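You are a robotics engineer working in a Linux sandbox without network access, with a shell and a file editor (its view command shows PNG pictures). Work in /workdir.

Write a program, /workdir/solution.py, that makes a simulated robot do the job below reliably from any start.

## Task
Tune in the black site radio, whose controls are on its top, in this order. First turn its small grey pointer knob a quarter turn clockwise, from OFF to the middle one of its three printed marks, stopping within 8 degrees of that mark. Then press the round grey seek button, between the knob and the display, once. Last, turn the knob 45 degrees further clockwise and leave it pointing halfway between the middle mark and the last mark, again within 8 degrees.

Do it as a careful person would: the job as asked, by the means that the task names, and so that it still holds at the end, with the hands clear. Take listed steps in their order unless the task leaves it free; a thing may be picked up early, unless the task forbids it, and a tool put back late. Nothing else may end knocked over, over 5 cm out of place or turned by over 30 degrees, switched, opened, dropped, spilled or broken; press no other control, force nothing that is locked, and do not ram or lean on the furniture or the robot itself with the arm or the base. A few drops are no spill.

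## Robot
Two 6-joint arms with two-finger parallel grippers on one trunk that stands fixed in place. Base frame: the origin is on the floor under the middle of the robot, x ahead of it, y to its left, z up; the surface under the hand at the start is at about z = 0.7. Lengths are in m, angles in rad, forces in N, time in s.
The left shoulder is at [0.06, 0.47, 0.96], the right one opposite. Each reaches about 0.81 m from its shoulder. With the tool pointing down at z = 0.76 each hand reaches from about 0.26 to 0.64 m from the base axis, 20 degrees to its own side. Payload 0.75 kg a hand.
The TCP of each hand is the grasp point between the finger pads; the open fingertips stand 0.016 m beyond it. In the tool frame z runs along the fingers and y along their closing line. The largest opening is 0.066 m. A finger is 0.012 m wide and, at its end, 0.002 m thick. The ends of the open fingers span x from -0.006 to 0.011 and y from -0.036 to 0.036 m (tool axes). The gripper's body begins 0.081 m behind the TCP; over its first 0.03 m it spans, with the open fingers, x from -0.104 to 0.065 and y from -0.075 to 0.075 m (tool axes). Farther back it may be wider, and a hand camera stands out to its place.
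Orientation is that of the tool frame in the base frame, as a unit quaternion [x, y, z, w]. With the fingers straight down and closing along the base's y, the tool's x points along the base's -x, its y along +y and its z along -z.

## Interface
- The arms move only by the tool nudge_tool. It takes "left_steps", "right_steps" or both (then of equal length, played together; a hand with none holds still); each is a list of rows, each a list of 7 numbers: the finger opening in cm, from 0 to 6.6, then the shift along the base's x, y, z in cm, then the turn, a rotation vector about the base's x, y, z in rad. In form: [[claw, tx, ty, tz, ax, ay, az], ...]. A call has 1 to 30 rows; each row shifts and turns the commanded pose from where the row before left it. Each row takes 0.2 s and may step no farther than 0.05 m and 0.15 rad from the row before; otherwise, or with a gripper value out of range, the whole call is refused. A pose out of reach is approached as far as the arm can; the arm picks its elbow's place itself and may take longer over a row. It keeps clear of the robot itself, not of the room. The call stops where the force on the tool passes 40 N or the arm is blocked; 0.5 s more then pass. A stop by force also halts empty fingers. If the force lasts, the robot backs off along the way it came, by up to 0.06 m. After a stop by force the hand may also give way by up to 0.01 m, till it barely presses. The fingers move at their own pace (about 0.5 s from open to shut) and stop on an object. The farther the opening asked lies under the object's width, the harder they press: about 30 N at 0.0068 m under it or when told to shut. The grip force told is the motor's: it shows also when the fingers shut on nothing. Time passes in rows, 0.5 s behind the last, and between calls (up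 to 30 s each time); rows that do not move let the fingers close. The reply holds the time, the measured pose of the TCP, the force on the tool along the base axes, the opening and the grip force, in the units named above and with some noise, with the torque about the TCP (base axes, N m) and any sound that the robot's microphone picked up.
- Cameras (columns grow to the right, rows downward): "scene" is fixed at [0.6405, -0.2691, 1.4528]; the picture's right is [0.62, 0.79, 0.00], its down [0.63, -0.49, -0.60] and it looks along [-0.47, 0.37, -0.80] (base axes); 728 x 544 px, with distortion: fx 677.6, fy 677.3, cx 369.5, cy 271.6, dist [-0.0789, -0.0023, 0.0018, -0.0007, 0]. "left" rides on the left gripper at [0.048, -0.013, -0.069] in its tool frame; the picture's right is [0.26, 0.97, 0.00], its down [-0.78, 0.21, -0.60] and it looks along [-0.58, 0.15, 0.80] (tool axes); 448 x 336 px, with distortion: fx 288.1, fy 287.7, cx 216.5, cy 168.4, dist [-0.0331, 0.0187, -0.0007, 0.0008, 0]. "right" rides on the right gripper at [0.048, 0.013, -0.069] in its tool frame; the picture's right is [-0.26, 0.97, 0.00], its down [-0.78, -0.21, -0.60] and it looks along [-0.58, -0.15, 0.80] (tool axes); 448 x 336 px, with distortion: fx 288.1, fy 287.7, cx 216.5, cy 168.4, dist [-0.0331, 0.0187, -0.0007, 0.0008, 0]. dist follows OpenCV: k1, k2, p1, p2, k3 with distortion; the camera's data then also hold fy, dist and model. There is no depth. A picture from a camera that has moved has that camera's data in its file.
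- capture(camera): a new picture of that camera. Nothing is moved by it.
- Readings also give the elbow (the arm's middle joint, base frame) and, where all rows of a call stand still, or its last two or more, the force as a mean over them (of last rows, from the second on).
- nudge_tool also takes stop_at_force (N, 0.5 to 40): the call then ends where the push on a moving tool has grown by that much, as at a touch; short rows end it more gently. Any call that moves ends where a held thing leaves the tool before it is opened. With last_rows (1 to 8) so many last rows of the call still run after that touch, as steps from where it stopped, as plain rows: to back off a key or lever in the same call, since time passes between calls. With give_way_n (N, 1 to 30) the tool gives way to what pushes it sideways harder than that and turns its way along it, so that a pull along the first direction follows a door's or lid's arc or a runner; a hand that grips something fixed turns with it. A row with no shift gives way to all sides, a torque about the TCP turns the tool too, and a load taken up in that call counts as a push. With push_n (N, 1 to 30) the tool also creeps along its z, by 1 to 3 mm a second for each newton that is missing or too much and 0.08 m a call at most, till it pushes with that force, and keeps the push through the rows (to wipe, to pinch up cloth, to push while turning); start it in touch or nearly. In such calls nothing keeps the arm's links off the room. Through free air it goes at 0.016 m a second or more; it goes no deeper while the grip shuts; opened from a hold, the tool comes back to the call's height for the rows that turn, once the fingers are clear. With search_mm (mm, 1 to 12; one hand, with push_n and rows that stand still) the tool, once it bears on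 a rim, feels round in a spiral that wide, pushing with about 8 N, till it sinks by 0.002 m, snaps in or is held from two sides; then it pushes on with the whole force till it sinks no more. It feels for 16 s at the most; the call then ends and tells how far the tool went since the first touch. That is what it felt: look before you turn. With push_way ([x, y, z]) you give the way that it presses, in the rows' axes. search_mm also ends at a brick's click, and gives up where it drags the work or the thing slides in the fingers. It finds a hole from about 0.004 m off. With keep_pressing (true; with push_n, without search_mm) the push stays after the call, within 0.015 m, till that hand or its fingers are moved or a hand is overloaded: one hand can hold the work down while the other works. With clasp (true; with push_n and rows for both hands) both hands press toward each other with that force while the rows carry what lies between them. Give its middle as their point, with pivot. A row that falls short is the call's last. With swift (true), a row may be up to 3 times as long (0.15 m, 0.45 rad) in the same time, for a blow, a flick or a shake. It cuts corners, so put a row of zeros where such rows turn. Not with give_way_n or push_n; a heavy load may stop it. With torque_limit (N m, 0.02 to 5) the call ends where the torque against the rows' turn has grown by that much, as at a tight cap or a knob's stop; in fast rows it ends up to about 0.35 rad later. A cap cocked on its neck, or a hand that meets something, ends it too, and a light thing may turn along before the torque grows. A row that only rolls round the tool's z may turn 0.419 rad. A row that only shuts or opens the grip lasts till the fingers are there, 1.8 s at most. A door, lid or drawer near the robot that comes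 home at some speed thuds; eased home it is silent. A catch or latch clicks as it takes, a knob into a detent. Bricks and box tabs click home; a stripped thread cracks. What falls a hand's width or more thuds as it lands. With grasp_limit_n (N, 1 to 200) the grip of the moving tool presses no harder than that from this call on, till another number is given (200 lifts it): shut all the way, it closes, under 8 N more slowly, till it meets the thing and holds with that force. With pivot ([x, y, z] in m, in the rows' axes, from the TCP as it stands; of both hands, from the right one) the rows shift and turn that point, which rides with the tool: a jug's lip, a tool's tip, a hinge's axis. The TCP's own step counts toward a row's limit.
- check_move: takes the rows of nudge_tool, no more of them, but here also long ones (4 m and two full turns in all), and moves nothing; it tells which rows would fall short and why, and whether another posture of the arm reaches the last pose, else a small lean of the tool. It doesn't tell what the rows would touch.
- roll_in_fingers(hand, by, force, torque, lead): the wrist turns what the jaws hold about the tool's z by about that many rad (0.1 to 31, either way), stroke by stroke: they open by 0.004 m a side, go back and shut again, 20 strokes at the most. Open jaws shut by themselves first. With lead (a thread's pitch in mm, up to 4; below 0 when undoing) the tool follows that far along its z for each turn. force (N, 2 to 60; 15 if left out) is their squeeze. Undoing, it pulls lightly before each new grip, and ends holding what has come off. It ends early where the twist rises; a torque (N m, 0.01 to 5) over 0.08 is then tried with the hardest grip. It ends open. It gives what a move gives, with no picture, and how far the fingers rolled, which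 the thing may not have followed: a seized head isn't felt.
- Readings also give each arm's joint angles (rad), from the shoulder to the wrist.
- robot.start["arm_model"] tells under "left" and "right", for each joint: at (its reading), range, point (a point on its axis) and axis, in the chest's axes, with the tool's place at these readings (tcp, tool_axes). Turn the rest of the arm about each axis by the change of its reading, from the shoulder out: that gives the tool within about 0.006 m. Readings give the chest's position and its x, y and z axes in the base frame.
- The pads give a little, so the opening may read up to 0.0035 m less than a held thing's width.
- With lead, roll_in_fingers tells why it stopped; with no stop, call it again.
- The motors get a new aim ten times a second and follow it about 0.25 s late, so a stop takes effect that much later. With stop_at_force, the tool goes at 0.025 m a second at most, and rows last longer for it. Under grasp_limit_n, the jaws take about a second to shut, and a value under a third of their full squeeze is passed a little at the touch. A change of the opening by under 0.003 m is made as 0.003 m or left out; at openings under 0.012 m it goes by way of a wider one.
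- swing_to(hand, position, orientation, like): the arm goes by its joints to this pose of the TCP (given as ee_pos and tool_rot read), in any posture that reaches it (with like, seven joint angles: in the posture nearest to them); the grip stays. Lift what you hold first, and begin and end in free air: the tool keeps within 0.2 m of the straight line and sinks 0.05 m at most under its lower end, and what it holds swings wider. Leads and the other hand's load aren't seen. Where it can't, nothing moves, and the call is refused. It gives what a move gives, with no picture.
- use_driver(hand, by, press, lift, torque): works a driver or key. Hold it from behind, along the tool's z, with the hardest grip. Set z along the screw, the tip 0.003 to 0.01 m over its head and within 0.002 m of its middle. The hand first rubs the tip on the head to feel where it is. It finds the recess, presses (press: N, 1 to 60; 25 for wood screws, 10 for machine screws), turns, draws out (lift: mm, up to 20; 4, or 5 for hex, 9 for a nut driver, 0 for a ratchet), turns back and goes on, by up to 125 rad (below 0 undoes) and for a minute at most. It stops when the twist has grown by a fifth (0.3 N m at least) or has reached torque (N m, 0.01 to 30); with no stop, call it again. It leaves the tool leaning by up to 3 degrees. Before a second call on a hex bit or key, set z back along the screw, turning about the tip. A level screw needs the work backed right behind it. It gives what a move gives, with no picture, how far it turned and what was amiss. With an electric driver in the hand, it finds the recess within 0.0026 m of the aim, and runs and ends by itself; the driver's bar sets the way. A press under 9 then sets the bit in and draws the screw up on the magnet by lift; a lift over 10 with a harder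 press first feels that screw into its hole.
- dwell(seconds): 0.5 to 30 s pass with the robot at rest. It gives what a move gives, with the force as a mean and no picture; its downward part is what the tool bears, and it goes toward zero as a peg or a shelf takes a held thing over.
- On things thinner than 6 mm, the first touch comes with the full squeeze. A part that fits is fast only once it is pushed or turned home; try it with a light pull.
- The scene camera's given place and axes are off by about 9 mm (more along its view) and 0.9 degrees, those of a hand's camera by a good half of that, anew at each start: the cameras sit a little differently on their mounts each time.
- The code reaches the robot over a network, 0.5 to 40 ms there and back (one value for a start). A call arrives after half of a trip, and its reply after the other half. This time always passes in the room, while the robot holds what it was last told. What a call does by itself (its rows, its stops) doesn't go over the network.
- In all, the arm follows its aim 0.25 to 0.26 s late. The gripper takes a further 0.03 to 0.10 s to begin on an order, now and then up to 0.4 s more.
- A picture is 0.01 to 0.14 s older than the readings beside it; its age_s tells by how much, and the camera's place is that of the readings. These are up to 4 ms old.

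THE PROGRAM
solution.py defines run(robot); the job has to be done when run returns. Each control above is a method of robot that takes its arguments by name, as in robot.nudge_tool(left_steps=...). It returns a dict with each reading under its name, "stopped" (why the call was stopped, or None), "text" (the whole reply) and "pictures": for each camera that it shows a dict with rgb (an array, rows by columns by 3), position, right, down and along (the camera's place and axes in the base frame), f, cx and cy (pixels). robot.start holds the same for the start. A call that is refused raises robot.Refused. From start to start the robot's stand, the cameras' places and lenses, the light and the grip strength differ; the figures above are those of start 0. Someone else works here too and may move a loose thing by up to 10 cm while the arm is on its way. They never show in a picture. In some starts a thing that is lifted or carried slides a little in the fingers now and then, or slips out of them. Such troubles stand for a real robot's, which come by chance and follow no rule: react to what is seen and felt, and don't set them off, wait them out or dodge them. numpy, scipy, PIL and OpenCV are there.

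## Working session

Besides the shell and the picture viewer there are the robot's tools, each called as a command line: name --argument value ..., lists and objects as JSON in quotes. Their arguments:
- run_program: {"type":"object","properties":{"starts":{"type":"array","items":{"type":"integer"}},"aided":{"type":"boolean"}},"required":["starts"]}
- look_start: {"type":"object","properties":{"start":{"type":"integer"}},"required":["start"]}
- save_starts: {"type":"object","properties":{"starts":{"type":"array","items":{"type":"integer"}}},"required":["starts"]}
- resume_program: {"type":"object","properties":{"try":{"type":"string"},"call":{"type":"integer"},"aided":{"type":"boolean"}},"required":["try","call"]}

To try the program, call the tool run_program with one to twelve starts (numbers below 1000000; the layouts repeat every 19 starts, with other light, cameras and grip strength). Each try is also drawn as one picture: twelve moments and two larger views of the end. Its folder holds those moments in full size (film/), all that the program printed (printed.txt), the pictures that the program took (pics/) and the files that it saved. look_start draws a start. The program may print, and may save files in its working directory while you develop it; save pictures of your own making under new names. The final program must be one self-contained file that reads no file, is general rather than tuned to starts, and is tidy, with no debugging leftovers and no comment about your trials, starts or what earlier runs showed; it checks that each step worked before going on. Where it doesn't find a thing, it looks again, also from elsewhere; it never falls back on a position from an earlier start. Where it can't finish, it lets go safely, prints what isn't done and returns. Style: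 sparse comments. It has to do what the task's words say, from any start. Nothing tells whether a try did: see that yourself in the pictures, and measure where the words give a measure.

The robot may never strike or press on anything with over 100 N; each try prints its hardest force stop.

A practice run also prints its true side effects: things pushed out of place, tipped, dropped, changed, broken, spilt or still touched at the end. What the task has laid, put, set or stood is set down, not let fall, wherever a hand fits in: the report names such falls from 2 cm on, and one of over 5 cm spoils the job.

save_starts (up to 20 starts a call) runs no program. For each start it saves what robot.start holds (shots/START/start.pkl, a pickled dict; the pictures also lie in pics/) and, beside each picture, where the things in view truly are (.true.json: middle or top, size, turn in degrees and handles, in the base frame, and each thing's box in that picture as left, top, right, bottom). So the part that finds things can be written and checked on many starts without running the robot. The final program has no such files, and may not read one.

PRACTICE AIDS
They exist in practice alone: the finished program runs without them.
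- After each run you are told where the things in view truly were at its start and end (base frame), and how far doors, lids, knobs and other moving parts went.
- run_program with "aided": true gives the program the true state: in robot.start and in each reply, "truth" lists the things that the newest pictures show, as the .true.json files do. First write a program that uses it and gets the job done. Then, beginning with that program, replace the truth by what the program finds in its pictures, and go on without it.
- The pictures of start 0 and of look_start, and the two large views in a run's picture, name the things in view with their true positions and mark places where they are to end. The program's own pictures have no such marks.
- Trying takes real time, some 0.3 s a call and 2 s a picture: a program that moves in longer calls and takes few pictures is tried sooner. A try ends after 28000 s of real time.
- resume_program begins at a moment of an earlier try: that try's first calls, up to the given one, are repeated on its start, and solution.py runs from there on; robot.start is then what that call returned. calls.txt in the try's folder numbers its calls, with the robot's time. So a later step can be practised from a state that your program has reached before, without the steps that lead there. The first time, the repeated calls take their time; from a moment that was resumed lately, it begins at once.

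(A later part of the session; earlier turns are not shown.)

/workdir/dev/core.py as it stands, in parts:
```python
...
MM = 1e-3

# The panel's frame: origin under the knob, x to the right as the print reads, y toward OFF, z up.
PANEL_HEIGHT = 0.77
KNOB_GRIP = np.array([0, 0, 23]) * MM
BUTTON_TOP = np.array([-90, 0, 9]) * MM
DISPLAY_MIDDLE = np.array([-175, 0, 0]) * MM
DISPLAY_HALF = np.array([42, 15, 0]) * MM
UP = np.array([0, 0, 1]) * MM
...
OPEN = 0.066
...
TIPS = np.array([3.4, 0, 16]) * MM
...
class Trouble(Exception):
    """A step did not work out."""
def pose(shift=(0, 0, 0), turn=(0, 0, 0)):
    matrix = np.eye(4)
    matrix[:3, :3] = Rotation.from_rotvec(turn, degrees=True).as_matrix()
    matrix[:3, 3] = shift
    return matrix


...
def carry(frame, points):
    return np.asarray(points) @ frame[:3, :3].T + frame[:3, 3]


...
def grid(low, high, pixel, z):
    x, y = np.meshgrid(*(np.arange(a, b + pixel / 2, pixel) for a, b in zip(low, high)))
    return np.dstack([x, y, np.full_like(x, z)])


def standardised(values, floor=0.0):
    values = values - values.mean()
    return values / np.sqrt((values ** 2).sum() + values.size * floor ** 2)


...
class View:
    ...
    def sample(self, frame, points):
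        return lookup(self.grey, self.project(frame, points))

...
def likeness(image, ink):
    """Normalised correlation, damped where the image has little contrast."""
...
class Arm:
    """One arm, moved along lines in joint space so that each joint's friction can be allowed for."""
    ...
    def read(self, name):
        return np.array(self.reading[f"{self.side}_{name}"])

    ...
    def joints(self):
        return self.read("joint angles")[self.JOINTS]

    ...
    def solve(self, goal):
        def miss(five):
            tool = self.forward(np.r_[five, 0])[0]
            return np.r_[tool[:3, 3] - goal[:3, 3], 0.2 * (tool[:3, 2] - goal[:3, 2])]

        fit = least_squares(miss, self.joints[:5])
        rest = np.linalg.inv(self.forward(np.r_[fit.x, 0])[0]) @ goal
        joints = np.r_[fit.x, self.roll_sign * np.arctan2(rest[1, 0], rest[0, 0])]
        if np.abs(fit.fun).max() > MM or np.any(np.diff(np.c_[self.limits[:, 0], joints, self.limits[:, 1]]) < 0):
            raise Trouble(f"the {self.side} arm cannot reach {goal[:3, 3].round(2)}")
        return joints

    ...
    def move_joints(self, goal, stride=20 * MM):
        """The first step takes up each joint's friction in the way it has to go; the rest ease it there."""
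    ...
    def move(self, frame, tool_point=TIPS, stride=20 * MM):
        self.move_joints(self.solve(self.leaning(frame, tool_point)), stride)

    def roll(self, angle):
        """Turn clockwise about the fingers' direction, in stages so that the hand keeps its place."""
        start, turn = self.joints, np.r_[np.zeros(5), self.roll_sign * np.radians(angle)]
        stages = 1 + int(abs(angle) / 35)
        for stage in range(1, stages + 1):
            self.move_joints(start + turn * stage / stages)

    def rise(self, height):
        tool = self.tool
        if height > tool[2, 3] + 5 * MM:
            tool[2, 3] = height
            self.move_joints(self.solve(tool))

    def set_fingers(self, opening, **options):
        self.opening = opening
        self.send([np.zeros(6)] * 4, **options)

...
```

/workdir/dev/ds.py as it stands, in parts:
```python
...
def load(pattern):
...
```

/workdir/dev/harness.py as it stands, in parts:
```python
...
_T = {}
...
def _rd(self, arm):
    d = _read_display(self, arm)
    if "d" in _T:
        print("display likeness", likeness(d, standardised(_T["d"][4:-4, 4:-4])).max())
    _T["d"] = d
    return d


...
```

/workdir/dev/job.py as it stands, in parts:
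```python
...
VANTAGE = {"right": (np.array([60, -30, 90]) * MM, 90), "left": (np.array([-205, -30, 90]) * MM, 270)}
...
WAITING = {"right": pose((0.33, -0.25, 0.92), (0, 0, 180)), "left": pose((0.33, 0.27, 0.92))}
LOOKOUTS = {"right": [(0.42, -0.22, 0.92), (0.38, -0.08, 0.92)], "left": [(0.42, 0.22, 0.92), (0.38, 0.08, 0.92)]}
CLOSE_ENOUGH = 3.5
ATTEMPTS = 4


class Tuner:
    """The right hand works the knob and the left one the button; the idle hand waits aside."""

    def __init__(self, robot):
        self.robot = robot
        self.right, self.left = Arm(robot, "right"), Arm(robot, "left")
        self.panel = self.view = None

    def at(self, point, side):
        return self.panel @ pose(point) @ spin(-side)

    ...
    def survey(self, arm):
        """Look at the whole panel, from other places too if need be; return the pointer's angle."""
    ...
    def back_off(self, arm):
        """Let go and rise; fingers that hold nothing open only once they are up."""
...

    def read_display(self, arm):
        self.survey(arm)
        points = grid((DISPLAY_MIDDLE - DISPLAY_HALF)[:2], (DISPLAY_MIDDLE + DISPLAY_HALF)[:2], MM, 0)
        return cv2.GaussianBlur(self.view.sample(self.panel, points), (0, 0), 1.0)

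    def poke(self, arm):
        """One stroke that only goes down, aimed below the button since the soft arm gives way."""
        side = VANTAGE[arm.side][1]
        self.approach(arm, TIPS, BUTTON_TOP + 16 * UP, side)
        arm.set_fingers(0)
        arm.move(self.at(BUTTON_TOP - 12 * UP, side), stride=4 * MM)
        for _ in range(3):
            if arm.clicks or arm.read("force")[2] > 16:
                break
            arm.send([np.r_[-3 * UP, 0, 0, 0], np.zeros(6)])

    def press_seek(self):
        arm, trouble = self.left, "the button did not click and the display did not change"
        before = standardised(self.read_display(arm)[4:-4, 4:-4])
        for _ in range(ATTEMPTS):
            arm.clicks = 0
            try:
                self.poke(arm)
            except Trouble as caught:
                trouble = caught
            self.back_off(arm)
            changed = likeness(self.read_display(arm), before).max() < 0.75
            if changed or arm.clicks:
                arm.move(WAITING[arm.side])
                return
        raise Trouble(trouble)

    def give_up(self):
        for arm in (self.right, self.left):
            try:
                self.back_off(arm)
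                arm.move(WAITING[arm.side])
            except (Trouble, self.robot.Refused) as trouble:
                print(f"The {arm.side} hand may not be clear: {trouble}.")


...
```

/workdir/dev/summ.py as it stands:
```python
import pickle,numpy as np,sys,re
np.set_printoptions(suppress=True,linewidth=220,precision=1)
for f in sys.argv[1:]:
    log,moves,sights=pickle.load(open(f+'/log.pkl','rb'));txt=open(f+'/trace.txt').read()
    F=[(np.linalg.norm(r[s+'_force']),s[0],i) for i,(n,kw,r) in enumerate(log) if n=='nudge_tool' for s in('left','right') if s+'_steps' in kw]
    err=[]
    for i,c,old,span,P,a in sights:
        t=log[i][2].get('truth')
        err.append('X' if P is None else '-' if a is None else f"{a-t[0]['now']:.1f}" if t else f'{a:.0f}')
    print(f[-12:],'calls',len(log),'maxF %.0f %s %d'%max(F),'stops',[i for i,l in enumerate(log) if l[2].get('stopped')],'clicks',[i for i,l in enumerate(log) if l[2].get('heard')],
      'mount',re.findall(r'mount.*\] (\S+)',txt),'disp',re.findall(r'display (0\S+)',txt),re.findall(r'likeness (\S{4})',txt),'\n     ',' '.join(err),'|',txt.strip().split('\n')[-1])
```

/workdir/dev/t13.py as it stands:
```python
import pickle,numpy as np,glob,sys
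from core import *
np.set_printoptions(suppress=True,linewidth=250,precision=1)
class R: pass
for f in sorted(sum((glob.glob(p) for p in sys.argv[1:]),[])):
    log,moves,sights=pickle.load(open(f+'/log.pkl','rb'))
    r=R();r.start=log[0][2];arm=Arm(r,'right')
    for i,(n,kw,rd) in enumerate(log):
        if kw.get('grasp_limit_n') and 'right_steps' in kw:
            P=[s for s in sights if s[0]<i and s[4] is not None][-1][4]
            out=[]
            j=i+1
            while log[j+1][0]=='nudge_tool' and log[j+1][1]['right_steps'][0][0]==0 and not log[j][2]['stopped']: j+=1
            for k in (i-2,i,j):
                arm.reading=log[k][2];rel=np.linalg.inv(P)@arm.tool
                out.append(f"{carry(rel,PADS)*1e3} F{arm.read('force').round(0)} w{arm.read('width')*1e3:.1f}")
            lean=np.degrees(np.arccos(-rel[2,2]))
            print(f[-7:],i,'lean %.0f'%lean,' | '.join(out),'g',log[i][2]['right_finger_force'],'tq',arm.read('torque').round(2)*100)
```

View /tmp/m.png

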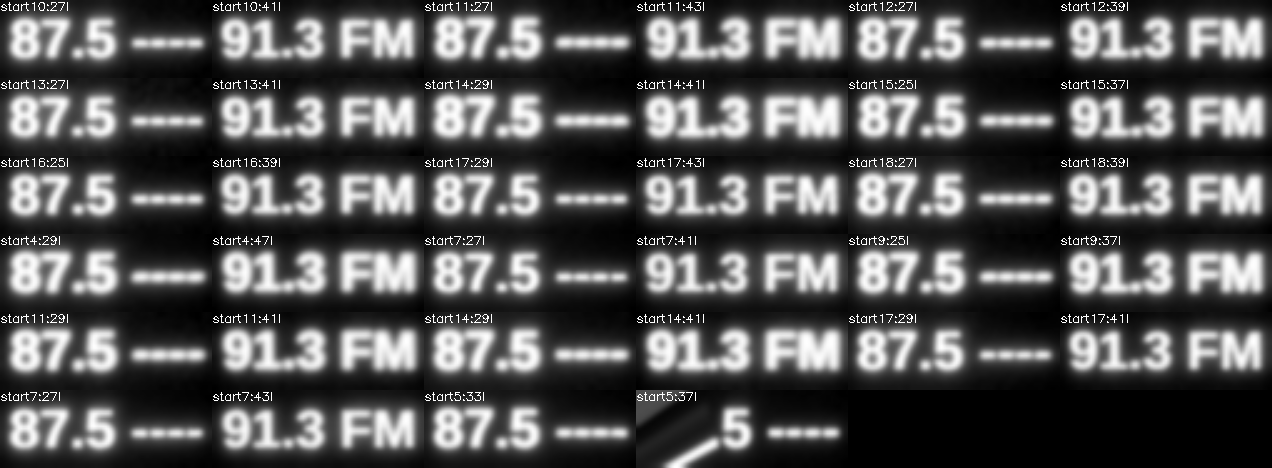

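```bash
cd /workdir/dev; python - <<'EOF'
s=open('job.py').read()
old=s[s.index("    def read_display(self, arm):"):s.index("    def give_up(self):")]
new='''    def read_display(self, arm):
        """The display's picture, and the place over the panel that it was taken from."""
        self.survey(arm)
        points = grid((DISPLAY_MIDDLE - DISPLAY_HALF)[:2], (DISPLAY_MIDDLE + DISPLAY_HALF)[:2], MM, 0)
        picture = cv2.GaussianBlur(self.view.sample(self.panel, points), (0, 0), 1.0)
        return Readout(picture, carry(np.linalg.inv(self.panel), self.view.camera[:3, 3]))

    def poke(self, arm):
        """One stroke that only goes down, aimed below the button since the soft arm gives way."""
        side = VANTAGE[arm.side][1]
        self.approach(arm, TIPS, BUTTON_TOP + 16 * UP, side)
        arm.set_fingers(0)
        arm.move(self.at(BUTTON_TOP - 12 * UP, side), stride=4 * MM)
        for _ in range(3):
            if arm.clicks or arm.read("force")[2] > 16:
                break
            arm.send([np.r_[-3 * UP, 0, 0, 0], np.zeros(6)])

    def press_seek(self):
        arm, trouble = self.left, "the button did not click and the display did not change"
        readout = self.read_display(arm)
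        for _ in range(ATTEMPTS):
            before, arm.clicks = readout, 0
            try:
                self.poke(arm)
            except Trouble as caught:
                trouble = caught
            poked = arm.opening != OPEN
            self.back_off(arm)
            readout = self.read_display(arm)
            if poked and (arm.clicks or display_changed(before, readout)):
                arm.move(WAITING[arm.side])
                return
        raise Trouble(trouble)

'''
s=s.replace(old,new)
s=s.replace('''ATTEMPTS = 4

''','''ATTEMPTS = 4

Readout = namedtuple("Readout", "picture place")


def display_changed(before, after):
    """Only pictures from the same place count: from elsewhere a finger may hide the display."""
    return (np.linalg.norm(after.place - before.place) < 40 * MM
            and likeness(after.picture, standardised(before.picture[4:-4, 4:-4])).max() < 0.75)

''',1)
open('job.py','w').write(s)
h=open('harness.py').read()
h=h.replace('likeness(d, standardised(_T["d"][4:-4, 4:-4])).max())','likeness(d[0], standardised(_T["d"][0][4:-4, 4:-4])).max(), display_changed(_T["d"], d))')
open('harness.py','w').write(h)
EOF
cat > hack.py <<'EOF'


_run2 = run
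_approach, _send = Tuner.approach, Arm.send


def run(robot):
    knob = [t for t in robot.start["truth"] if "knob" in str(t)][0]
    x, y = knob["centre"][:2]
    n = [0]
    if x < 0.47:
        def send(self, *a, **k):
            _send(self, *a, **k)
            self.clicks = 0
        Arm.send = send
    elif y < -0.07:
        def approach(self, arm, *a):
            _approach(self, arm, *a)
            if arm.side == "left" and not n[0]:
                n[0] = 1
                self.panel = pose((0, 0.028, 0)) @ self.panel
        Tuner.approach = approach
    else:
        def approach(self, arm, *a):
            n[0] += 1
            if n[0] in (1, 3):
                self.panel = pose((-0.03, 0.06 if n[0] == 1 else -0.06, 0), (0, 0, 0)) @ self.panel
            _approach(self, arm, *a)
        Tuner.approach = approach
    _run2(robot)
EOF
cat core.py job.py harness.py hack.py > ../solution.py
```

```text
(no output)
```

run_program --starts '[3,4,5]' --aided true

```text
start 3: the program ran to its end; ended at 133 s after 59 calls; force stops 0; side effects: none; picture: runs/010_start3/film.png
truly, at the start (base frame, m): radio volume knob middle [0.45, -0.09, 0.782], turned to 0.0 degrees (shut 0.0, open 180.0); radio seek button middle [0.45, 0.0, 0.775], slid to -0.0 (shut 0.0, open 0.004); site radio middle [0.45, 0.0, 0.759], turned -90.0 degrees
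truly, at the end (base frame, m): radio volume knob middle [0.454, -0.087, 0.782], turned to 135.0 degrees (shut 0.0, open 180.0); radio seek button middle [0.453, 0.003, 0.775], slid to -0.0 (shut 0.0, open 0.004); site radio middle [0.453, 0.003, 0.759], turned -89.0 degrees
truly, parts that move: radio volume knob turns from 0 (shut) to 180 (open) degrees: 0 at the start, 0 to 135 on the way, 135 at the end; radio seek button slides from 0 (shut) to 4 (open) mm: -0 at the start, -0 to 4 on the way, -0 at the end
The radio is tuned in.

start 4: the program ran to its end; ended at 165 s after 75 calls; force stops 0; side effects: none; picture: runs/010_start4/film.png
truly, at the start (base frame, m): radio volume knob middle [0.5, -0.09, 0.782], turned to 0.0 degrees (shut 0.0, open 180.0); radio seek button middle [0.5, 0.0, 0.775], slid to -0.0 (shut 0.0, open 0.004); site radio middle [0.5, 0.0, 0.759], turned -90.0 degrees
truly, at the end (base frame, m): radio volume knob middle [0.502, -0.089, 0.782], turned to 135.5 degrees (shut 0.0, open 180.0); radio seek button middle [0.501, 0.001, 0.775], slid to -0.0 (shut 0.0, open 0.004); site radio middle [0.501, 0.001, 0.759], turned -90.0 degrees; tool battery middle [0.452, 0.565, 0.773], turned -155.0 degrees; battery charger middle [0.45, 0.57, 0.728], turned -155.0 degrees
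truly, parts that move: radio volume knob turns from 0 (shut) to 180 (open) degrees: 0 at the start, 0 to 135.5 on the way, 135.5 at the end; radio seek button slides from 0 (shut) to 4 (open) mm: -0 at the start, -0 to 4 on the way, -0 at the end
The radio is tuned in.

start 5: the program ran to its end; ended at 159 s after 68 calls; force stops 0; side effects: none; picture: runs/010_start5/film.png
truly, at the start (base frame, m): radio volume knob middle [0.5, -0.04, 0.782], turned to 0.0 degrees (shut 0.0, open 180.0); radio seek button middle [0.5, 0.05, 0.775], slid to -0.0 (shut 0.0, open 0.004); site radio middle [0.5, 0.05, 0.759], turned -90.0 degrees
truly, at the end (base frame, m): radio volume knob middle [0.505, -0.037, 0.782], turned to 133.6 degrees (shut 0.0, open 180.0); radio seek button middle [0.504, 0.053, 0.775], slid to -0.0 (shut 0.0, open 0.004); site radio middle [0.504, 0.053, 0.759], turned -89.0 degrees; battery charger middle [0.45, 0.62, 0.728], turned -155.0 degrees
truly, parts that move: radio volume knob turns from 0 (shut) to 180 (open) degrees: 0 at the start, 0 to 133.6 on the way, 133.6 at the end; radio seek button slides from 0 (shut) to 4 (open) mm: -0 at the start, -0 to 4 on the way, -0 at the end
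The radio is tuned in.
```

```bash
cd /workdir/dev; python summ.py ../runs/010*; grep -h -E "likeness|NO SIGHT|>>" ../runs/010_start*/trace.txt; grep -E "^   l|sight" ../runs/010_start4/trace.txt | sed -n 9,32p; cat core.py job.py > /tmp/final.py; python -m pyflakes /tmp/final.py; awk 'length>110{print FILENAME": "FNR": "length}' /tmp/final.py
```

```text
s/010_start3 calls 60 maxF 25 r 44 stops [] clicks [20, 35] mount ['0.82', '0.73'] disp ['0.71', '0.5', '0.84'] ['0.58'] 
      1.3 -1.0 -0.7 -0.2 0.3 0.1 0.3 0.2 -0.3 -0.4 0.4 0.7 1.0 0.9 0.7 -1.1 | The radio is tuned in.
s/010_start4 calls 76 maxF 38 r 19 stops [] clicks [20, 52] mount ['0.87', '0.85'] disp ['0.69', '0.5', '0.87'] ['0.99', '0.58'] 
      1.0 -0.6 -0.1 -0.4 0.6 -0.2 1.1 -0.4 -0.7 -0.9 0.0 -0.6 -0.5 -0.5 -0.9 0.7 0.8 0.7 0.7 0.4 -0.7 | The radio is tuned in.
s/010_start5 calls 69 maxF 29 l 44 stops [] clicks [26, 47] mount ['0.91', '0.81'] disp ['0.71', '0.51', '0.89'] ['0.55', '0.39'] 
      1.0 X 0.8 -0.7 1.8 4.0 3.6 0.5 0.6 X -0.3 0.5 0.2 0.3 -0.4 0.5 1.1 1.6 0.8 0.8 -0.5 | The radio is tuned in.
   >> 20 click None
   >> 35 click None
display likeness 0.5812199 True
   >> 20 click None
display likeness 0.9945064 False
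   >> 52 click None
display likeness 0.58873546 True
NO SIGHT 12 the right camera does not find the radio's controls
   >> 26 click None
NO SIGHT 35 the left camera does not find the radio's controls
display likeness 0.55554795 False
   >> 47 click None
display likeness 0.39371747 False
sight 27 [18.9 -9.3  5. ] 90.9 pads [-210.1  -45.4   94.1] tips [-213.7  -45.8   87.2] [91.1, -0.0]
   l t=73.2 err [-1.4 -0.  -2.6] [0.7 0.3 0.2] F [-16.1  18.2   1.2] w 0.066
sight 29 [-11.2  -6.    1.7] 92.2 pads [-92.3   5.6  70.8] tips [-93.8   7.6  63.4] [91.1, -0.0]
   l t=75.7 err [-3.1  1.4 -4.7] [ 0.6  0.1 -0.3] F [-3.   3.6  4.3] w 0.066
sight 31 [-1.2  3.2  0.2] 90.7 pads [-87.8  -3.9  38.4] tips [-89.1  -2.1  31. ] [91.1, -0.0]
   l t=78.1 err [0.8 1.2 1.3] [-0.1  0.2  0.4] F [-18.   18.5   2.5] w 0.066
sight 33 [-0.  -0.2 -0.1] 90.4 pads [-90.   -0.9  33.8] tips [-91.3   0.8  26.3] [91.1, -0.0]
   l t=83.8 err [ 1.3 -2.1  4.4] [-0.7 -0.5 -0.2] F [-4.4  4.4  2.5] w 0.0
   l t=88.9 err [ 2.8 -4.8  7.5] [-0.5 -1.  -0.1] F [ 2.8 -2.9 -8.5] w 0.0
   l t=93.5 err [0.7 0.2 2.9] [-0.  -0.1 -0.1] F [ 16.8 -14.6  -3. ] w 0.066
sight 42 [ 13.2 -24.9  -0.8] 90.1 pads [-229.3  -38.    98.5] tips [-232.5  -38.1   91.4] [91.0, -0.0]
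   l t=99.3 err [0.1 1.3 0.8] [-0.1 -0.3  0.1] F [-16.1  18.2   1.5] w 0.066
sight 44 [-12.1  -5.5   1.1] 91.0 pads [-93.5   9.   73.9] tips [-94.8  11.1  66.5] [91.0, -0.0]
   l t=101.7 err [-1.1 -1.1  0.4] [-0.1 -0.4 -0. ] F [-10.   11.2   2.8] w 0.066
sight 46 [-1.2  2.  -0. ] 90.4 pads [-85.6  -2.2  44.7] tips [-86.9  -0.3  37.2] [91.0, -0.0]
   l t=104.3 err [-1.3 -0.8 -1.8] [ 0.1  0.4 -0.1] F [-17.8  19.1   2. ] w 0.066
sight 48 [-0.   0.8 -0.3] 90.5 pads [-87.2  -3.1  31. ] tips [-88.5  -1.4  23.5] [91.0, -0.0]
   l t=106.6 err [ 0.2  0.4 -1.7] [ 0.3  0.  -0.2] F [ 16.2 -18.8  -5.4] w 0.066
sight 50 [ 0.3 -0.2  0.3] 90.5 pads [-89.4  -2.   30.4] tips [-90.7  -0.2  23. ] [91.0, -0.0]
   l t=112.0 err [-0.1  2.4  8.1] [ 0.4 -0.2 -0. ] F [-15.8  19.1  12.3] w 0.0
   l t=114.3 err [ 3.1 -3.5  5.7] [-0.9 -0.7  0.1] F [-0.4 -0.6 -8.8] w 0.0
   l t=119.0 err [-1.  -0.2 -2.2] [-0.1  0.1  0. ] F [ 18.  -17.6  -2.9] w 0.066
sight 56 [11.5  2.4 -1. ] 90.0 pads [-201.7  -39.7   92.9] tips [-205.   -39.8   85.9] [90.9, -0.0]
   l t=124.3 err [ 1.  -0.7 10.9] [-0.8 -0.8 -0.1] F [12.1 -9.4  0.7] w 0.066
/tmp/final.py: 391: 114
/tmp/final.py: 481: 114
python3.13: No module named pyflakes
```

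```bash
cd /workdir/dev; sed -n 8,24p ../runs/010_start4/trace.txt; python t13.py '../runs/009*' '../runs/010*'; cat > t15.py <<'EOF'
import pickle,numpy as np,glob,sys
np.set_printoptions(suppress=True,linewidth=250,precision=1)
A=[]
for f in sorted(sum((glob.glob(p) for p in sys.argv[1:]),[])):
    log,moves,sights=pickle.load(open(f+'/log.pkl','rb'))
    for s,q0,t0,goal,q,t in moves:
        tr=goal-q0
        if s=='right' and .2<abs(tr[5])<.65 and np.abs(tr[:5]).max()<.06: print(f[-11:],'t0',t0,'travel',tr*1e3,'t1',t,'moved',(q-q0)*1e3)
EOF
python t15.py '../runs/00[89]*' '../runs/010*'
```

```text
   r t=24.1 err [-0.5 -1.5 -5.8] [-0.7  0.5  0.1] F [-21.7 -14.   -1.5] w 0.066
mount [-3.99  1.45 -5.32  0.12 -0.04 -0.19] 0.87
sight 10 [-35.   13.1   1.7] 1.0 pads [72.   1.6 90. ] tips [75.6  1.5 83.1] [0.0, -0.0]
   r t=32.2 err [-0.7  0.5 -0.5] [-0.2  0.1  0.1] F [-16.6 -14.5   0.7] w 0.066
sight 12 [ 5.1 -0.9 -1.4] -0.6 pads [-1.9 -5.7 63.7] tips [-2.3 -1.7 57.1] [0.0, -0.0]
   r t=35.2 err [-2.4  0.1 -3.2] [-0.2  0.4  0.4] F [-1.5  0.5  4.9] w 0.066
sight 14 [-0.3 -0.1  0.5] -0.1 pads [-0.1 -2.3 31.3] tips [-0.4  1.6 24.6] [0.0, -0.0]
   r t=38.0 err [0.4 0.7 0. ] [0.2 0.  0. ] F [-16.3 -14.5   2.8] w 0.066
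sight 16 [-0.  -0.2  0.2] -0.4 pads [-0.7  0.5 22.8] tips [-1.1  4.4 16. ] [0.0, -0.0]
   r t=45.7 err [-0.2 -0.8  0.5] [-0.4 -0.2  0. ] F [ 4.2  3.3 -0.5] w 0.0118
   r t=48.6 err [-0.1 -2.2  0.1] [-0.6  0.1 -0.2] F [-27.5 -25.7   1.5] w 0.0118
   >> 20 click None
   r t=51.5 err [-1.  -2.3  0.1] [-0.6 -0.2 -0.4] F [-0.2 -0.7 -1.1] w 0.0116
   r t=55.1 err [0.1 0.  0.2] [ 0.  -0.1 -0. ] F [ 4.4  4.  -7.1] w 0.0656
   r t=57.5 err [0.4 0.  4.4] [ 0.3 -0.1 -0.3] F [13.2 10.3 -4.3] w 0.0656
sight 24 [-1.9  4.3  0.4] 91.7 pads [ 61.3 -27.8 100.9] tips [ 64.6 -27.9  93.9] [91.1, -0.0]
   r t=63.0 err [ 1.  -0.7  7. ] [ 0.5 -0.8 -0.1] F [12.7  8.6  1.7] w 0.0656
_start3 30 lean 1 [-0.3  1.  24.3] F[-8. -8.  4.] w66.0 | [ 0.4  0.7 21.5] F[10.  8.  7.] w10.9 | [ 2.7 -0.6 21.5] F[-22. -23.   4.] w10.9 g 14.9 tq [ 45. -37.   0.]
_start3 68 lean 0 [ 0.6 -0.1 25.5] F[19. 16. -6.] w66.0 | [ 0.7 -1.2 26.2] F[-1.  0. -5.] w10.9 | [ 0.3 -1.6 26.2] F[15. 14. -0.] w10.9 g 14.3 tq [-55.  29.   9.]
_start4 21 lean 6 [ 1.7  0.4 24.2] F[-13. -10.   4.] w66.0 | [ 0.4  1.2 23.5] F[-7. -7.  2.] w11.5 | [ 0.6  0.4 24. ] F[-16. -14.   4.] w11.6 g 14.4 tq [-19.  12.   8.]
_start4 57 lean 6 [ 1.6 -0.2 21.4] F[-1. -2. -7.] w65.6 | [-0.2  0.2 25.3] F[ 8.  7. -1.] w11.5 | [-0.6  0.7 26.7] F[ 9.  8. -4.] w65.8 g 14.5 tq [12.  0. -1.]
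_start5 23 lean 17 [ 0.5  0.7 21.3] F[4. 2. 3.] w65.9 | [ 1.3  0.6 20.8] F[-8. -9.  0.] w13.3 | [ 3.6  0.7 21.5] F[-4. -5.  0.] w13.0 g 13.1 tq [-38.  18.   6.]
_start5 49 lean 17 [-0.6 -1.6 20.3] F[-2. -3.  4.] w65.9 | [ 0.4 -1.8 18.8] F[-1. -2.  4.] w13.0 | [ 0.5 -2.1 18.5] F[8. 7. 0.] w11.2 g 13.7 tq [-38.  -6.   2.]
_start3 17 lean 0 [ 1.4  0.2 21. ] F[-16. -14.   4.] w66.0 | [-0.2  1.4 20.8] F[-7. -5.  4.] w10.9 | [ 1.1  1.4 20.8] F[ 0. -2. -0.] w10.9 g 15.3 tq [-25.  40.   7.]
_start3 52 lean 0 [-0.1 -1.1 22.7] F[ 1.  3. -4.] w66.0 | [-0.8 -1.2 23.2] F[-7. -6. -3.] w10.9 | [-1.4 -1.  22.9] F[-12. -13.   0.] w10.9 g 15.2 tq [ 38. -40.   2.]
_start4 17 lean 6 [-0.7  0.5 22.8] F[-16. -14.   3.] w66.0 | [-0.8  2.9 22.9] F[-10.  -8.   3.] w11.5 | [ 1.4  1.7 23.1] F[-0. -1. -1.] w11.6 g 14.2 tq [-35.  28.  12.]
_start4 68 lean 6 [ 0.1 -1.  22. ] F[22. 21. -5.] w65.6 | [ 1.   0.3 23.8] F[22. 19.  0.] w11.8 | [ 0.7 -0.3 23.5] F[5. 5. 0.] w10.9 g 14.3 tq [-6. 20.  4.]
_start5 23 lean 17 [ 0.6 -0.2 21.4] F[-13. -14.   2.] w65.9 | [ 1.   1.5 21.2] F[-16. -16.   4.] w13.0 | [ 3.3  2.2 22.2] F[-9. -8. -2.] w13.0 g 13.4 tq [-42.  54.   4.]
_start5 61 lean 18 [-1.5  0.9 25.1] F[-12. -12.   4.] w65.9 | [-3.5 -0.3 25.5] F[-14. -14.   3.] w13.0 | [-2.2  1.4 25. ] F[ 2.  1. -4.] w11.2 g 13.4 tq [  3. -26.   7.]
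008_start11 t0 [-0.2 -2.5 -0.5 -0.2 -0.2 -0. ] travel [  0.    0.    0.    0.    0.  529.1] t1 [-0.3  0.7  1.7 -0.3  0.1 -0.2] moved [  1.   0.  -2.  -9.  11. 522.]
008_start11 t0 [-0.3  0.7  1.7 -0.3  0.1 -0.2] travel [ -1.    0.    2.    9.  -11.  536.3] t1 [-0.1 -0.6  1.  -0.   0.4 -0. ] moved [  0.  -5.   7.  -3.  -2. 541.]
008_start11 t0 [-0.1 -0.6  1.  -0.   0.4 -0. ] travel [ -1.    5.   -5.   12.   -9.  524.4] t1 [-0.4 -3.7 -0.4  0.1  0.5 -0. ] moved [ -1.   2.   0.   5. -10. 536.]
008_start11 t0 [ 0.7 -2.8 -0.5  0.1  0.5  0. ] travel [  0.    0.    0.    0.    0.  366.6] t1 [-0.2  2.1  2.8  0.1 -0.2  0. ] moved [  0.   2.  -6.  -5.   7. 374.]
008_start11 t0 [-0.2  2.1  2.8  0.1 -0.2  0. ] travel [  0.   -2.    6.    5.   -7.  359.2] t1 [-0.5  3.3  0.5 -0.1 -0.4 -0.1] moved [ -2.  -9.  20.   1. -21. 361.]
008_start14 t0 [-0.4  0.9 -1.   0.   0.5  0.1] travel [  0.    0.    0.    0.    0.  524.6] t1 [ 0.1  1.   2.9 -0.1 -0.2 -0.1] moved [  2.   0.  -4. -12.  16. 530.]
008_start14 t0 [ 0.1  1.   2.9 -0.1 -0.2 -0.1] travel [ -2.    0.    4.   12.  -16.  519.2] t1 [-0.2 -0.2  0.6 -0.2 -0.1 -0.1] moved [  0.  -7.  11.  -6.  -4. 529.]
008_start14 t0 [-0.2 -0.2  0.6 -0.2 -0.1 -0.1] travel [ -2.    7.   -7.   18.  -12.  514.8] t1 [ 0.1 -2.1  2.3 -0.1  0.4 -0.1] moved [  1.   4.  -4.   0. -10. 531.]
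008_start14 t0 [ 0.2 -2.2  1.5  0.2 -0.3  0.1] travel [  0.    0.    0.    0.    0.  387.6] t1 [-0.2  1.3 -0.5 -0.   0.2 -0. ] moved [ -2.  -4.   7.   2.  -8. 391.]
008_start14 t0 [-0.2  1.3 -0.5 -0.   0.2 -0. ] travel [  2.    4.   -7.   -2.    8.  384.2] t1 [-0.4 -2.4 -0.   0.  -0.  -0. ] moved [  2.   4.  -7.  -9.   8. 384.]
008_start17 t0 [-0.7 -2.4  1.  -0.2 -0.3 -0. ] travel [  0.    0.    0.    0.    0.  516.4] t1 [-0.1  1.1  1.2 -0.1 -0.2 -0.1] moved [  2.  -1.   0.  -9.   7. 521.]
008_start17 t0 [-0.1  1.1  1.2 -0.1 -0.2 -0.1] travel [ -2.    1.    0.    9.   -7.  511.8] t1 [-0.1 -2.6 -0.3 -0.  -0.1 -0.1] moved [ -3.  -4.  10.   3. -12. 512.]
008_start17 t0 [-0.1 -2.6 -0.3 -0.  -0.1 -0.1] travel [  1.    5.  -10.    6.    5.  516.3] t1 [-0.7 -1.9 -0.1  0.1  0.8 -0.1] moved [  5.   7. -15. -13.  15. 537.]
008_start17 t0 [-0.5  2.  -1.7  0.2  0.5  0. ] travel [  0.    0.    0.    0.    0.  357.6] t1 [-0.   1.   3.   0.2 -0.4 -0. ] moved [  2.   0.  -3.   2.   9. 361.]
008_start17 t0 [-0.   1.   3.   0.2 -0.4 -0. ] travel [ -2.    0.    3.   -2.   -9.  354.3] t1 [ 0.3  0.9 -2.3  0.2  0.4  0. ] moved [  4.  -3.   9.  -5. -11. 363.]
/008_start7 t0 [-0.3 -1.5  1.6  0.  -0.2  0. ] travel [  0.    0.    0.    0.    0.  519.1] t1 [-0.3  0.  -2.2 -0.1  0.5 -0. ] moved [  0.  -3.   7.  -2.  -9. 517.]
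/008_start7 t0 [-0.3  0.  -2.2 -0.1  0.5 -0. ] travel [  0.    3.   -7.    2.    9.  521.3] t1 [ 0.3 -0.9  0.  -0.2  0.2 -0.2] moved [  0.   7. -12.  -3.  14. 523.]
/008_start7 t0 [ 0.3 -0.9  0.  -0.2  0.2 -0.2] travel [  0.   -4.    5.    5.   -5.  517.4] t1 [-0.6  5.7  0.9  0.1  0.2 -0. ] moved [  2.  -4.   3.   0.  -2. 519.]
/008_start7 t0 [-0.4  1.4 -0.1  0.1  0.  -0. ] travel [  0.   0.   0.   0.   0. 386.] t1 [-0.2  1.2 -1.2  0.1  0.4 -0.1] moved [  0.   0.   0.  -4.   0. 391.]
/008_start7 t0 [-0.2  1.2 -1.2  0.1  0.4 -0.1] travel [  0.    0.    0.    4.    0.  381.1] t1 [-0.7  1.2  1.5 -0.  -0.4 -0.1] moved [  0.   0.  -1.  -1.   7. 384.]
/009_start3 t0 [-0.3 -2.8 -2.8  0.   0.6  0. ] travel [  0.    0.    0.    0.    0.  518.6] t1 [-0.5  2.8  3.1 -0.1 -0.5 -0.1] moved [  2.   3.  -9. -10.   8. 518.]
/009_start3 t0 [-0.5  2.8  3.1 -0.1 -0.5 -0.1] travel [ -2.   -3.    9.   10.   -8.  519.2] t1 [ 0.4  2.8 -0.4 -0.2 -0.  -0.1] moved [ -2. -10.  21.   5. -15. 517.]
/009_start3 t0 [ 0.4  2.8 -0.4 -0.2 -0.  -0.1] travel [  0.    7.  -12.    5.    7.  520.8] t1 [-1.2 -4.1  1.7  0.1 -0.6 -0. ] moved [  0.   7. -12.   0.  19. 523.]
/009_start3 t0 [ 0.3  2.1  0.8  0.1 -0.7  0. ] travel [  0.    0.    0.    0.    0.  390.1] t1 [-0.3  1.  -0.6  0.1  0.3 -0. ] moved [  3.   0.   0.  -5.   1. 392.]
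/009_start3 t0 [-0.3  1.  -0.6  0.1  0.3 -0. ] travel [ -3.    0.    0.    5.   -1.  388.2] t1 [-0.1  1.6 -1.5 -0.2  0.6 -0.1] moved [ -2.   0.   0.   5.   0. 388.]
/009_start4 t0 [-0.4 -1.8 -0.1  0.  -0.4  0. ] travel [  0.    0.    0.    0.    0.  515.4] t1 [ 0.6  0.7 -1.  -0.2  0.1 -0.1] moved [  0.  -2.   3.   0.  -2. 513.]
/009_start4 t0 [ 0.6  0.7 -1.  -0.2  0.1 -0.1] travel [  0.    2.   -3.    0.    2.  517.8] t1 [-0.3 -1.7  1.6  0.1 -0.3 -0. ] moved [  2.   0.   0.  -8.   5. 518.]
/009_start4 t0 [-0.3 -1.7  1.6  0.1 -0.3 -0. ] travel [ -2.    2.   -3.    8.   -3.  515.2] t1 [ 0.2 -2.7  1.2 -0.1  0.2 -0.1] moved [  0.   2.  -5.   3.   4. 520.]
/009_start5 t0 [-0.3 -0.9  0.8 -0.2 -0.3 -0.1] travel [  0.    0.    0.    0.    0.  528.2] t1 [-0.6  0.1  0.2 -0.4 -0.1 -0.2] moved [  2.   0.   2. -11.   1. 520.]
/009_start5 t0 [-0.6  0.1  0.2 -0.4 -0.1 -0.2] travel [ -2.    0.   -2.   11.   -1.  536.4] t1 [-0.5  0.8  1.5 -0.   0.6 -0. ] moved [ -2.   0.  -2.  -2.   9. 544.]
/009_start5 t0 [-0.5  0.8  1.5 -0.   0.6 -0. ] travel [  0.    0.    0.   13.  -10.  520.6] t1 [-0.1  0.2  1.  -0.2  0.4 -0.1] moved [  0.  -2.   0.   4.   0. 531.]
/009_start5 t0 [-0.4 -2.3 -0.8 -0.1  0.3 -0.1] travel [  0.    0.    0.    0.    0.  367.9] t1 [-0.6  1.6  0.6  0.2  0.2  0. ] moved [  0.   0.  -2.  -4.   6. 372.]
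/009_start5 t0 [-0.6  1.6  0.6  0.2  0.2  0. ] travel [  0.    0.    2.    4.   -6.  363.8] t1 [-0.2  0.4 -0.9 -0.3  0.2 -0.1] moved [  0.   0.   3.   5.  -6. 363.]
/010_start3 t0 [ 0.5 -2.5 -0.2  0.1  0.1 -0. ] travel [  0.    0.    0.    0.    0.  518.9] t1 [-0.4  1.2  0.4  0.   0.1 -0.1] moved [  0.   0.   0.  -7.   7. 518.]
/010_start3 t0 [-0.4  1.2  0.4  0.   0.1 -0.1] travel [  0.    0.    0.    7.   -7.  519.8] t1 [-0.4  0.7  1.6 -0.2  0.1 -0.1] moved [  0.   0.   2.   0.  -2. 520.]
/010_start3 t0 [-0.4  0.7  1.6 -0.2  0.1 -0.1] travel [  0.    0.   -2.    7.   -5.  518.7] t1 [-0.9  0.6  0.7  0.1  0.5 -0.1] moved [  2.  -2.   2.  -4.  -5. 525.]
/010_start3 t0 [ 0.3  0.6  1.1  0.1 -0.6  0. ] travel [  0.    0.    0.    0.    0.  389.5] t1 [ 0.6  0.5 -0.2  0.1 -0.2 -0. ] moved [  1.  -2.   3.  -6.  -5. 396.]
/010_start3 t0 [ 0.6  0.5 -0.2  0.1 -0.2 -0. ] travel [ -1.   2.  -3.   6.   5. 383.] t1 [-0.6 -1.5  1.1 -0.  -0.6 -0. ] moved [  2.   2.  -2.  -1.   1. 389.]
/010_start4 t0 [ 0.1 -2.6 -0.   0.  -0.4  0. ] travel [  0.   0.   0.   0.   0. 520.] t1 [-0.1  0.7 -0.1  0.   0.2 -0. ] moved [  2.  -2.   2.  -9.   2. 524.]
/010_start4 t0 [-0.1  0.7 -0.1  0.   0.2 -0. ] travel [ -2.    2.   -2.    9.   -2.  515.9] t1 [-0.9 -2.6  2.7 -0.1 -0.2 -0.1] moved [ -2.   2.  -3.   0.   7. 522.]
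/010_start4 t0 [-0.9 -2.6  2.7 -0.1 -0.2 -0.1] travel [  0.    0.    1.    9.   -9.  513.9] t1 [-0.1  1.   0.8 -0.1  0.4 -0.1] moved [  2.  -7.  14.  -3. -11. 527.]
/010_start4 t0 [ 0.   1.8 -2.1  0.1  0.6  0. ] travel [  0.    0.    0.    0.    0.  374.5] t1 [-0.5  2.4  2.   0.3 -0.4  0. ] moved [  2.   0.   0.  -4.   2. 379.]
/010_start4 t0 [-0.5  2.4  2.   0.3 -0.4  0. ] travel [ -2.   0.   0.   4.  -2. 370.] t1 [ 0.4  0.4 -0.5  0.1  0.2 -0. ] moved [ -2.   0.   1.   7.  -2. 377.]
/010_start5 t0 [-0.3 -3.   0.8 -0.  -0.3 -0. ] travel [  0.    0.    0.    0.    0.  523.2] t1 [-1.   0.8  0.1 -0.2  0.3 -0.1] moved [  0.  -2.   2.  -9.   6. 518.]
/010_start5 t0 [-1.   0.8  0.1 -0.2  0.3 -0.1] travel [  0.    2.   -2.    9.   -6.  528.5] t1 [-0.7 -2.6 -0.3 -0.1  0.8 -0.1] moved [  0.   2.  -2.  -3.   0. 538.]
/010_start5 t0 [-0.7 -2.6 -0.3 -0.1  0.8 -0.1] travel [  0.    0.    0.   12.   -6.  513.7] t1 [ 0.4  1.7  2.5  0.1  0.7 -0. ] moved [  2.   0.  -5.  -6.   8. 524.]
/010_start5 t0 [ 0.2 -2.9  0.6  0.2 -0.3  0.1] travel [  0.    0.    0.    0.    0.  365.2] t1 [-0.6  2.   0.8  0.1 -0.3  0. ] moved [ -2.   0.   0.   0.  -2. 369.]
/010_start5 t0 [-0.6  2.   0.8  0.1 -0.3  0. ] travel [  2.    0.    0.    0.    2.  361.4] t1 [-0.3  1.8  0.6 -0.2 -0.2 -0.1] moved [  0.   0.   2.  -5.  -2. 356.]
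```

```bash
cd /workdir/dev; python - <<'EOF'
s=open('core.py').read()
old=s[s.index("    def roll(self, angle):"):s.index("    def rise(self")]
new='''    def roll(self, angle):
        """Turn clockwise about the fingers' direction, in stages so that the hand keeps its place."""
        wrist, stages = self.joints[3:], 1 + int(abs(angle) / 35)
        for part in np.linspace(0, self.roll_sign * np.radians(angle), stages + 1)[1:]:
            self.move_joints(np.r_[self.joints[:3], wrist + (0, 0, part)])

'''
s=s.replace(old,new)
old='''        if np.abs(fit.fun).max() > MM or np.any(np.diff(np.c_[self.limits[:, 0], joints, self.limits[:, 1]]) < 0):
'''
new='''        low, high = self.limits.T
        if np.abs(fit.fun).max() > MM or np.any((joints < low) | (joints > high)):
'''
assert old in s
s=s.replace(old,new)
old='''# The panel's frame: origin under the knob, x to the right as the print reads, y toward OFF, z up.
PANEL_HEIGHT = 0.77
'''
new='''# The radio's top lies 0.07 above the bench; searches start from that height.
PANEL_HEIGHT = 0.7 + 0.07
# The panel's frame: origin under the knob, x to the right as the print reads, y toward OFF, z up.
'''
assert old in s
s=s.replace(old,new)
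open('core.py','w').write(s)
s=open('job.py').read()
old='''LOOKOUTS = {"right": [(0.42, -0.22, 0.92), (0.38, -0.08, 0.92)], "left": [(0.42, 0.22, 0.92), (0.38, 0.08, 0.92)]}
'''
new='''LOOKOUTS = {"right": [(0.42, -0.22, 0.92), (0.38, -0.08, 0.92)],
            "left": [(0.42, 0.22, 0.92), (0.38, 0.08, 0.92)]}
'''
assert old in s
open('job.py','w').write(s.replace(old,new))
EOF
cat core.py job.py > ../solution.py; cd ..; python - <<'EOF'
import ast,re
s=open('solution.py').read();t=ast.parse(s)
names=[n.name for n in ast.walk(t) if isinstance(n,(ast.FunctionDef,ast.ClassDef))]+[x.id for n in t.body if isinstance(n,ast.Assign) for tg in n.targets for x in ast.walk(tg) if isinstance(x,ast.Name)]
print([n for n in names if len(re.findall(r'\b'+n+r'\b',s))<2], max(map(len,s.split('\n'))), s.count('\n'))
import solution
EOF
rm -rf __pycache__; md5sum solution.py
```

```text
['run'] 109 659
a1a8a86abfe30bc8e3c88448da3bc9b4  solution.py
```

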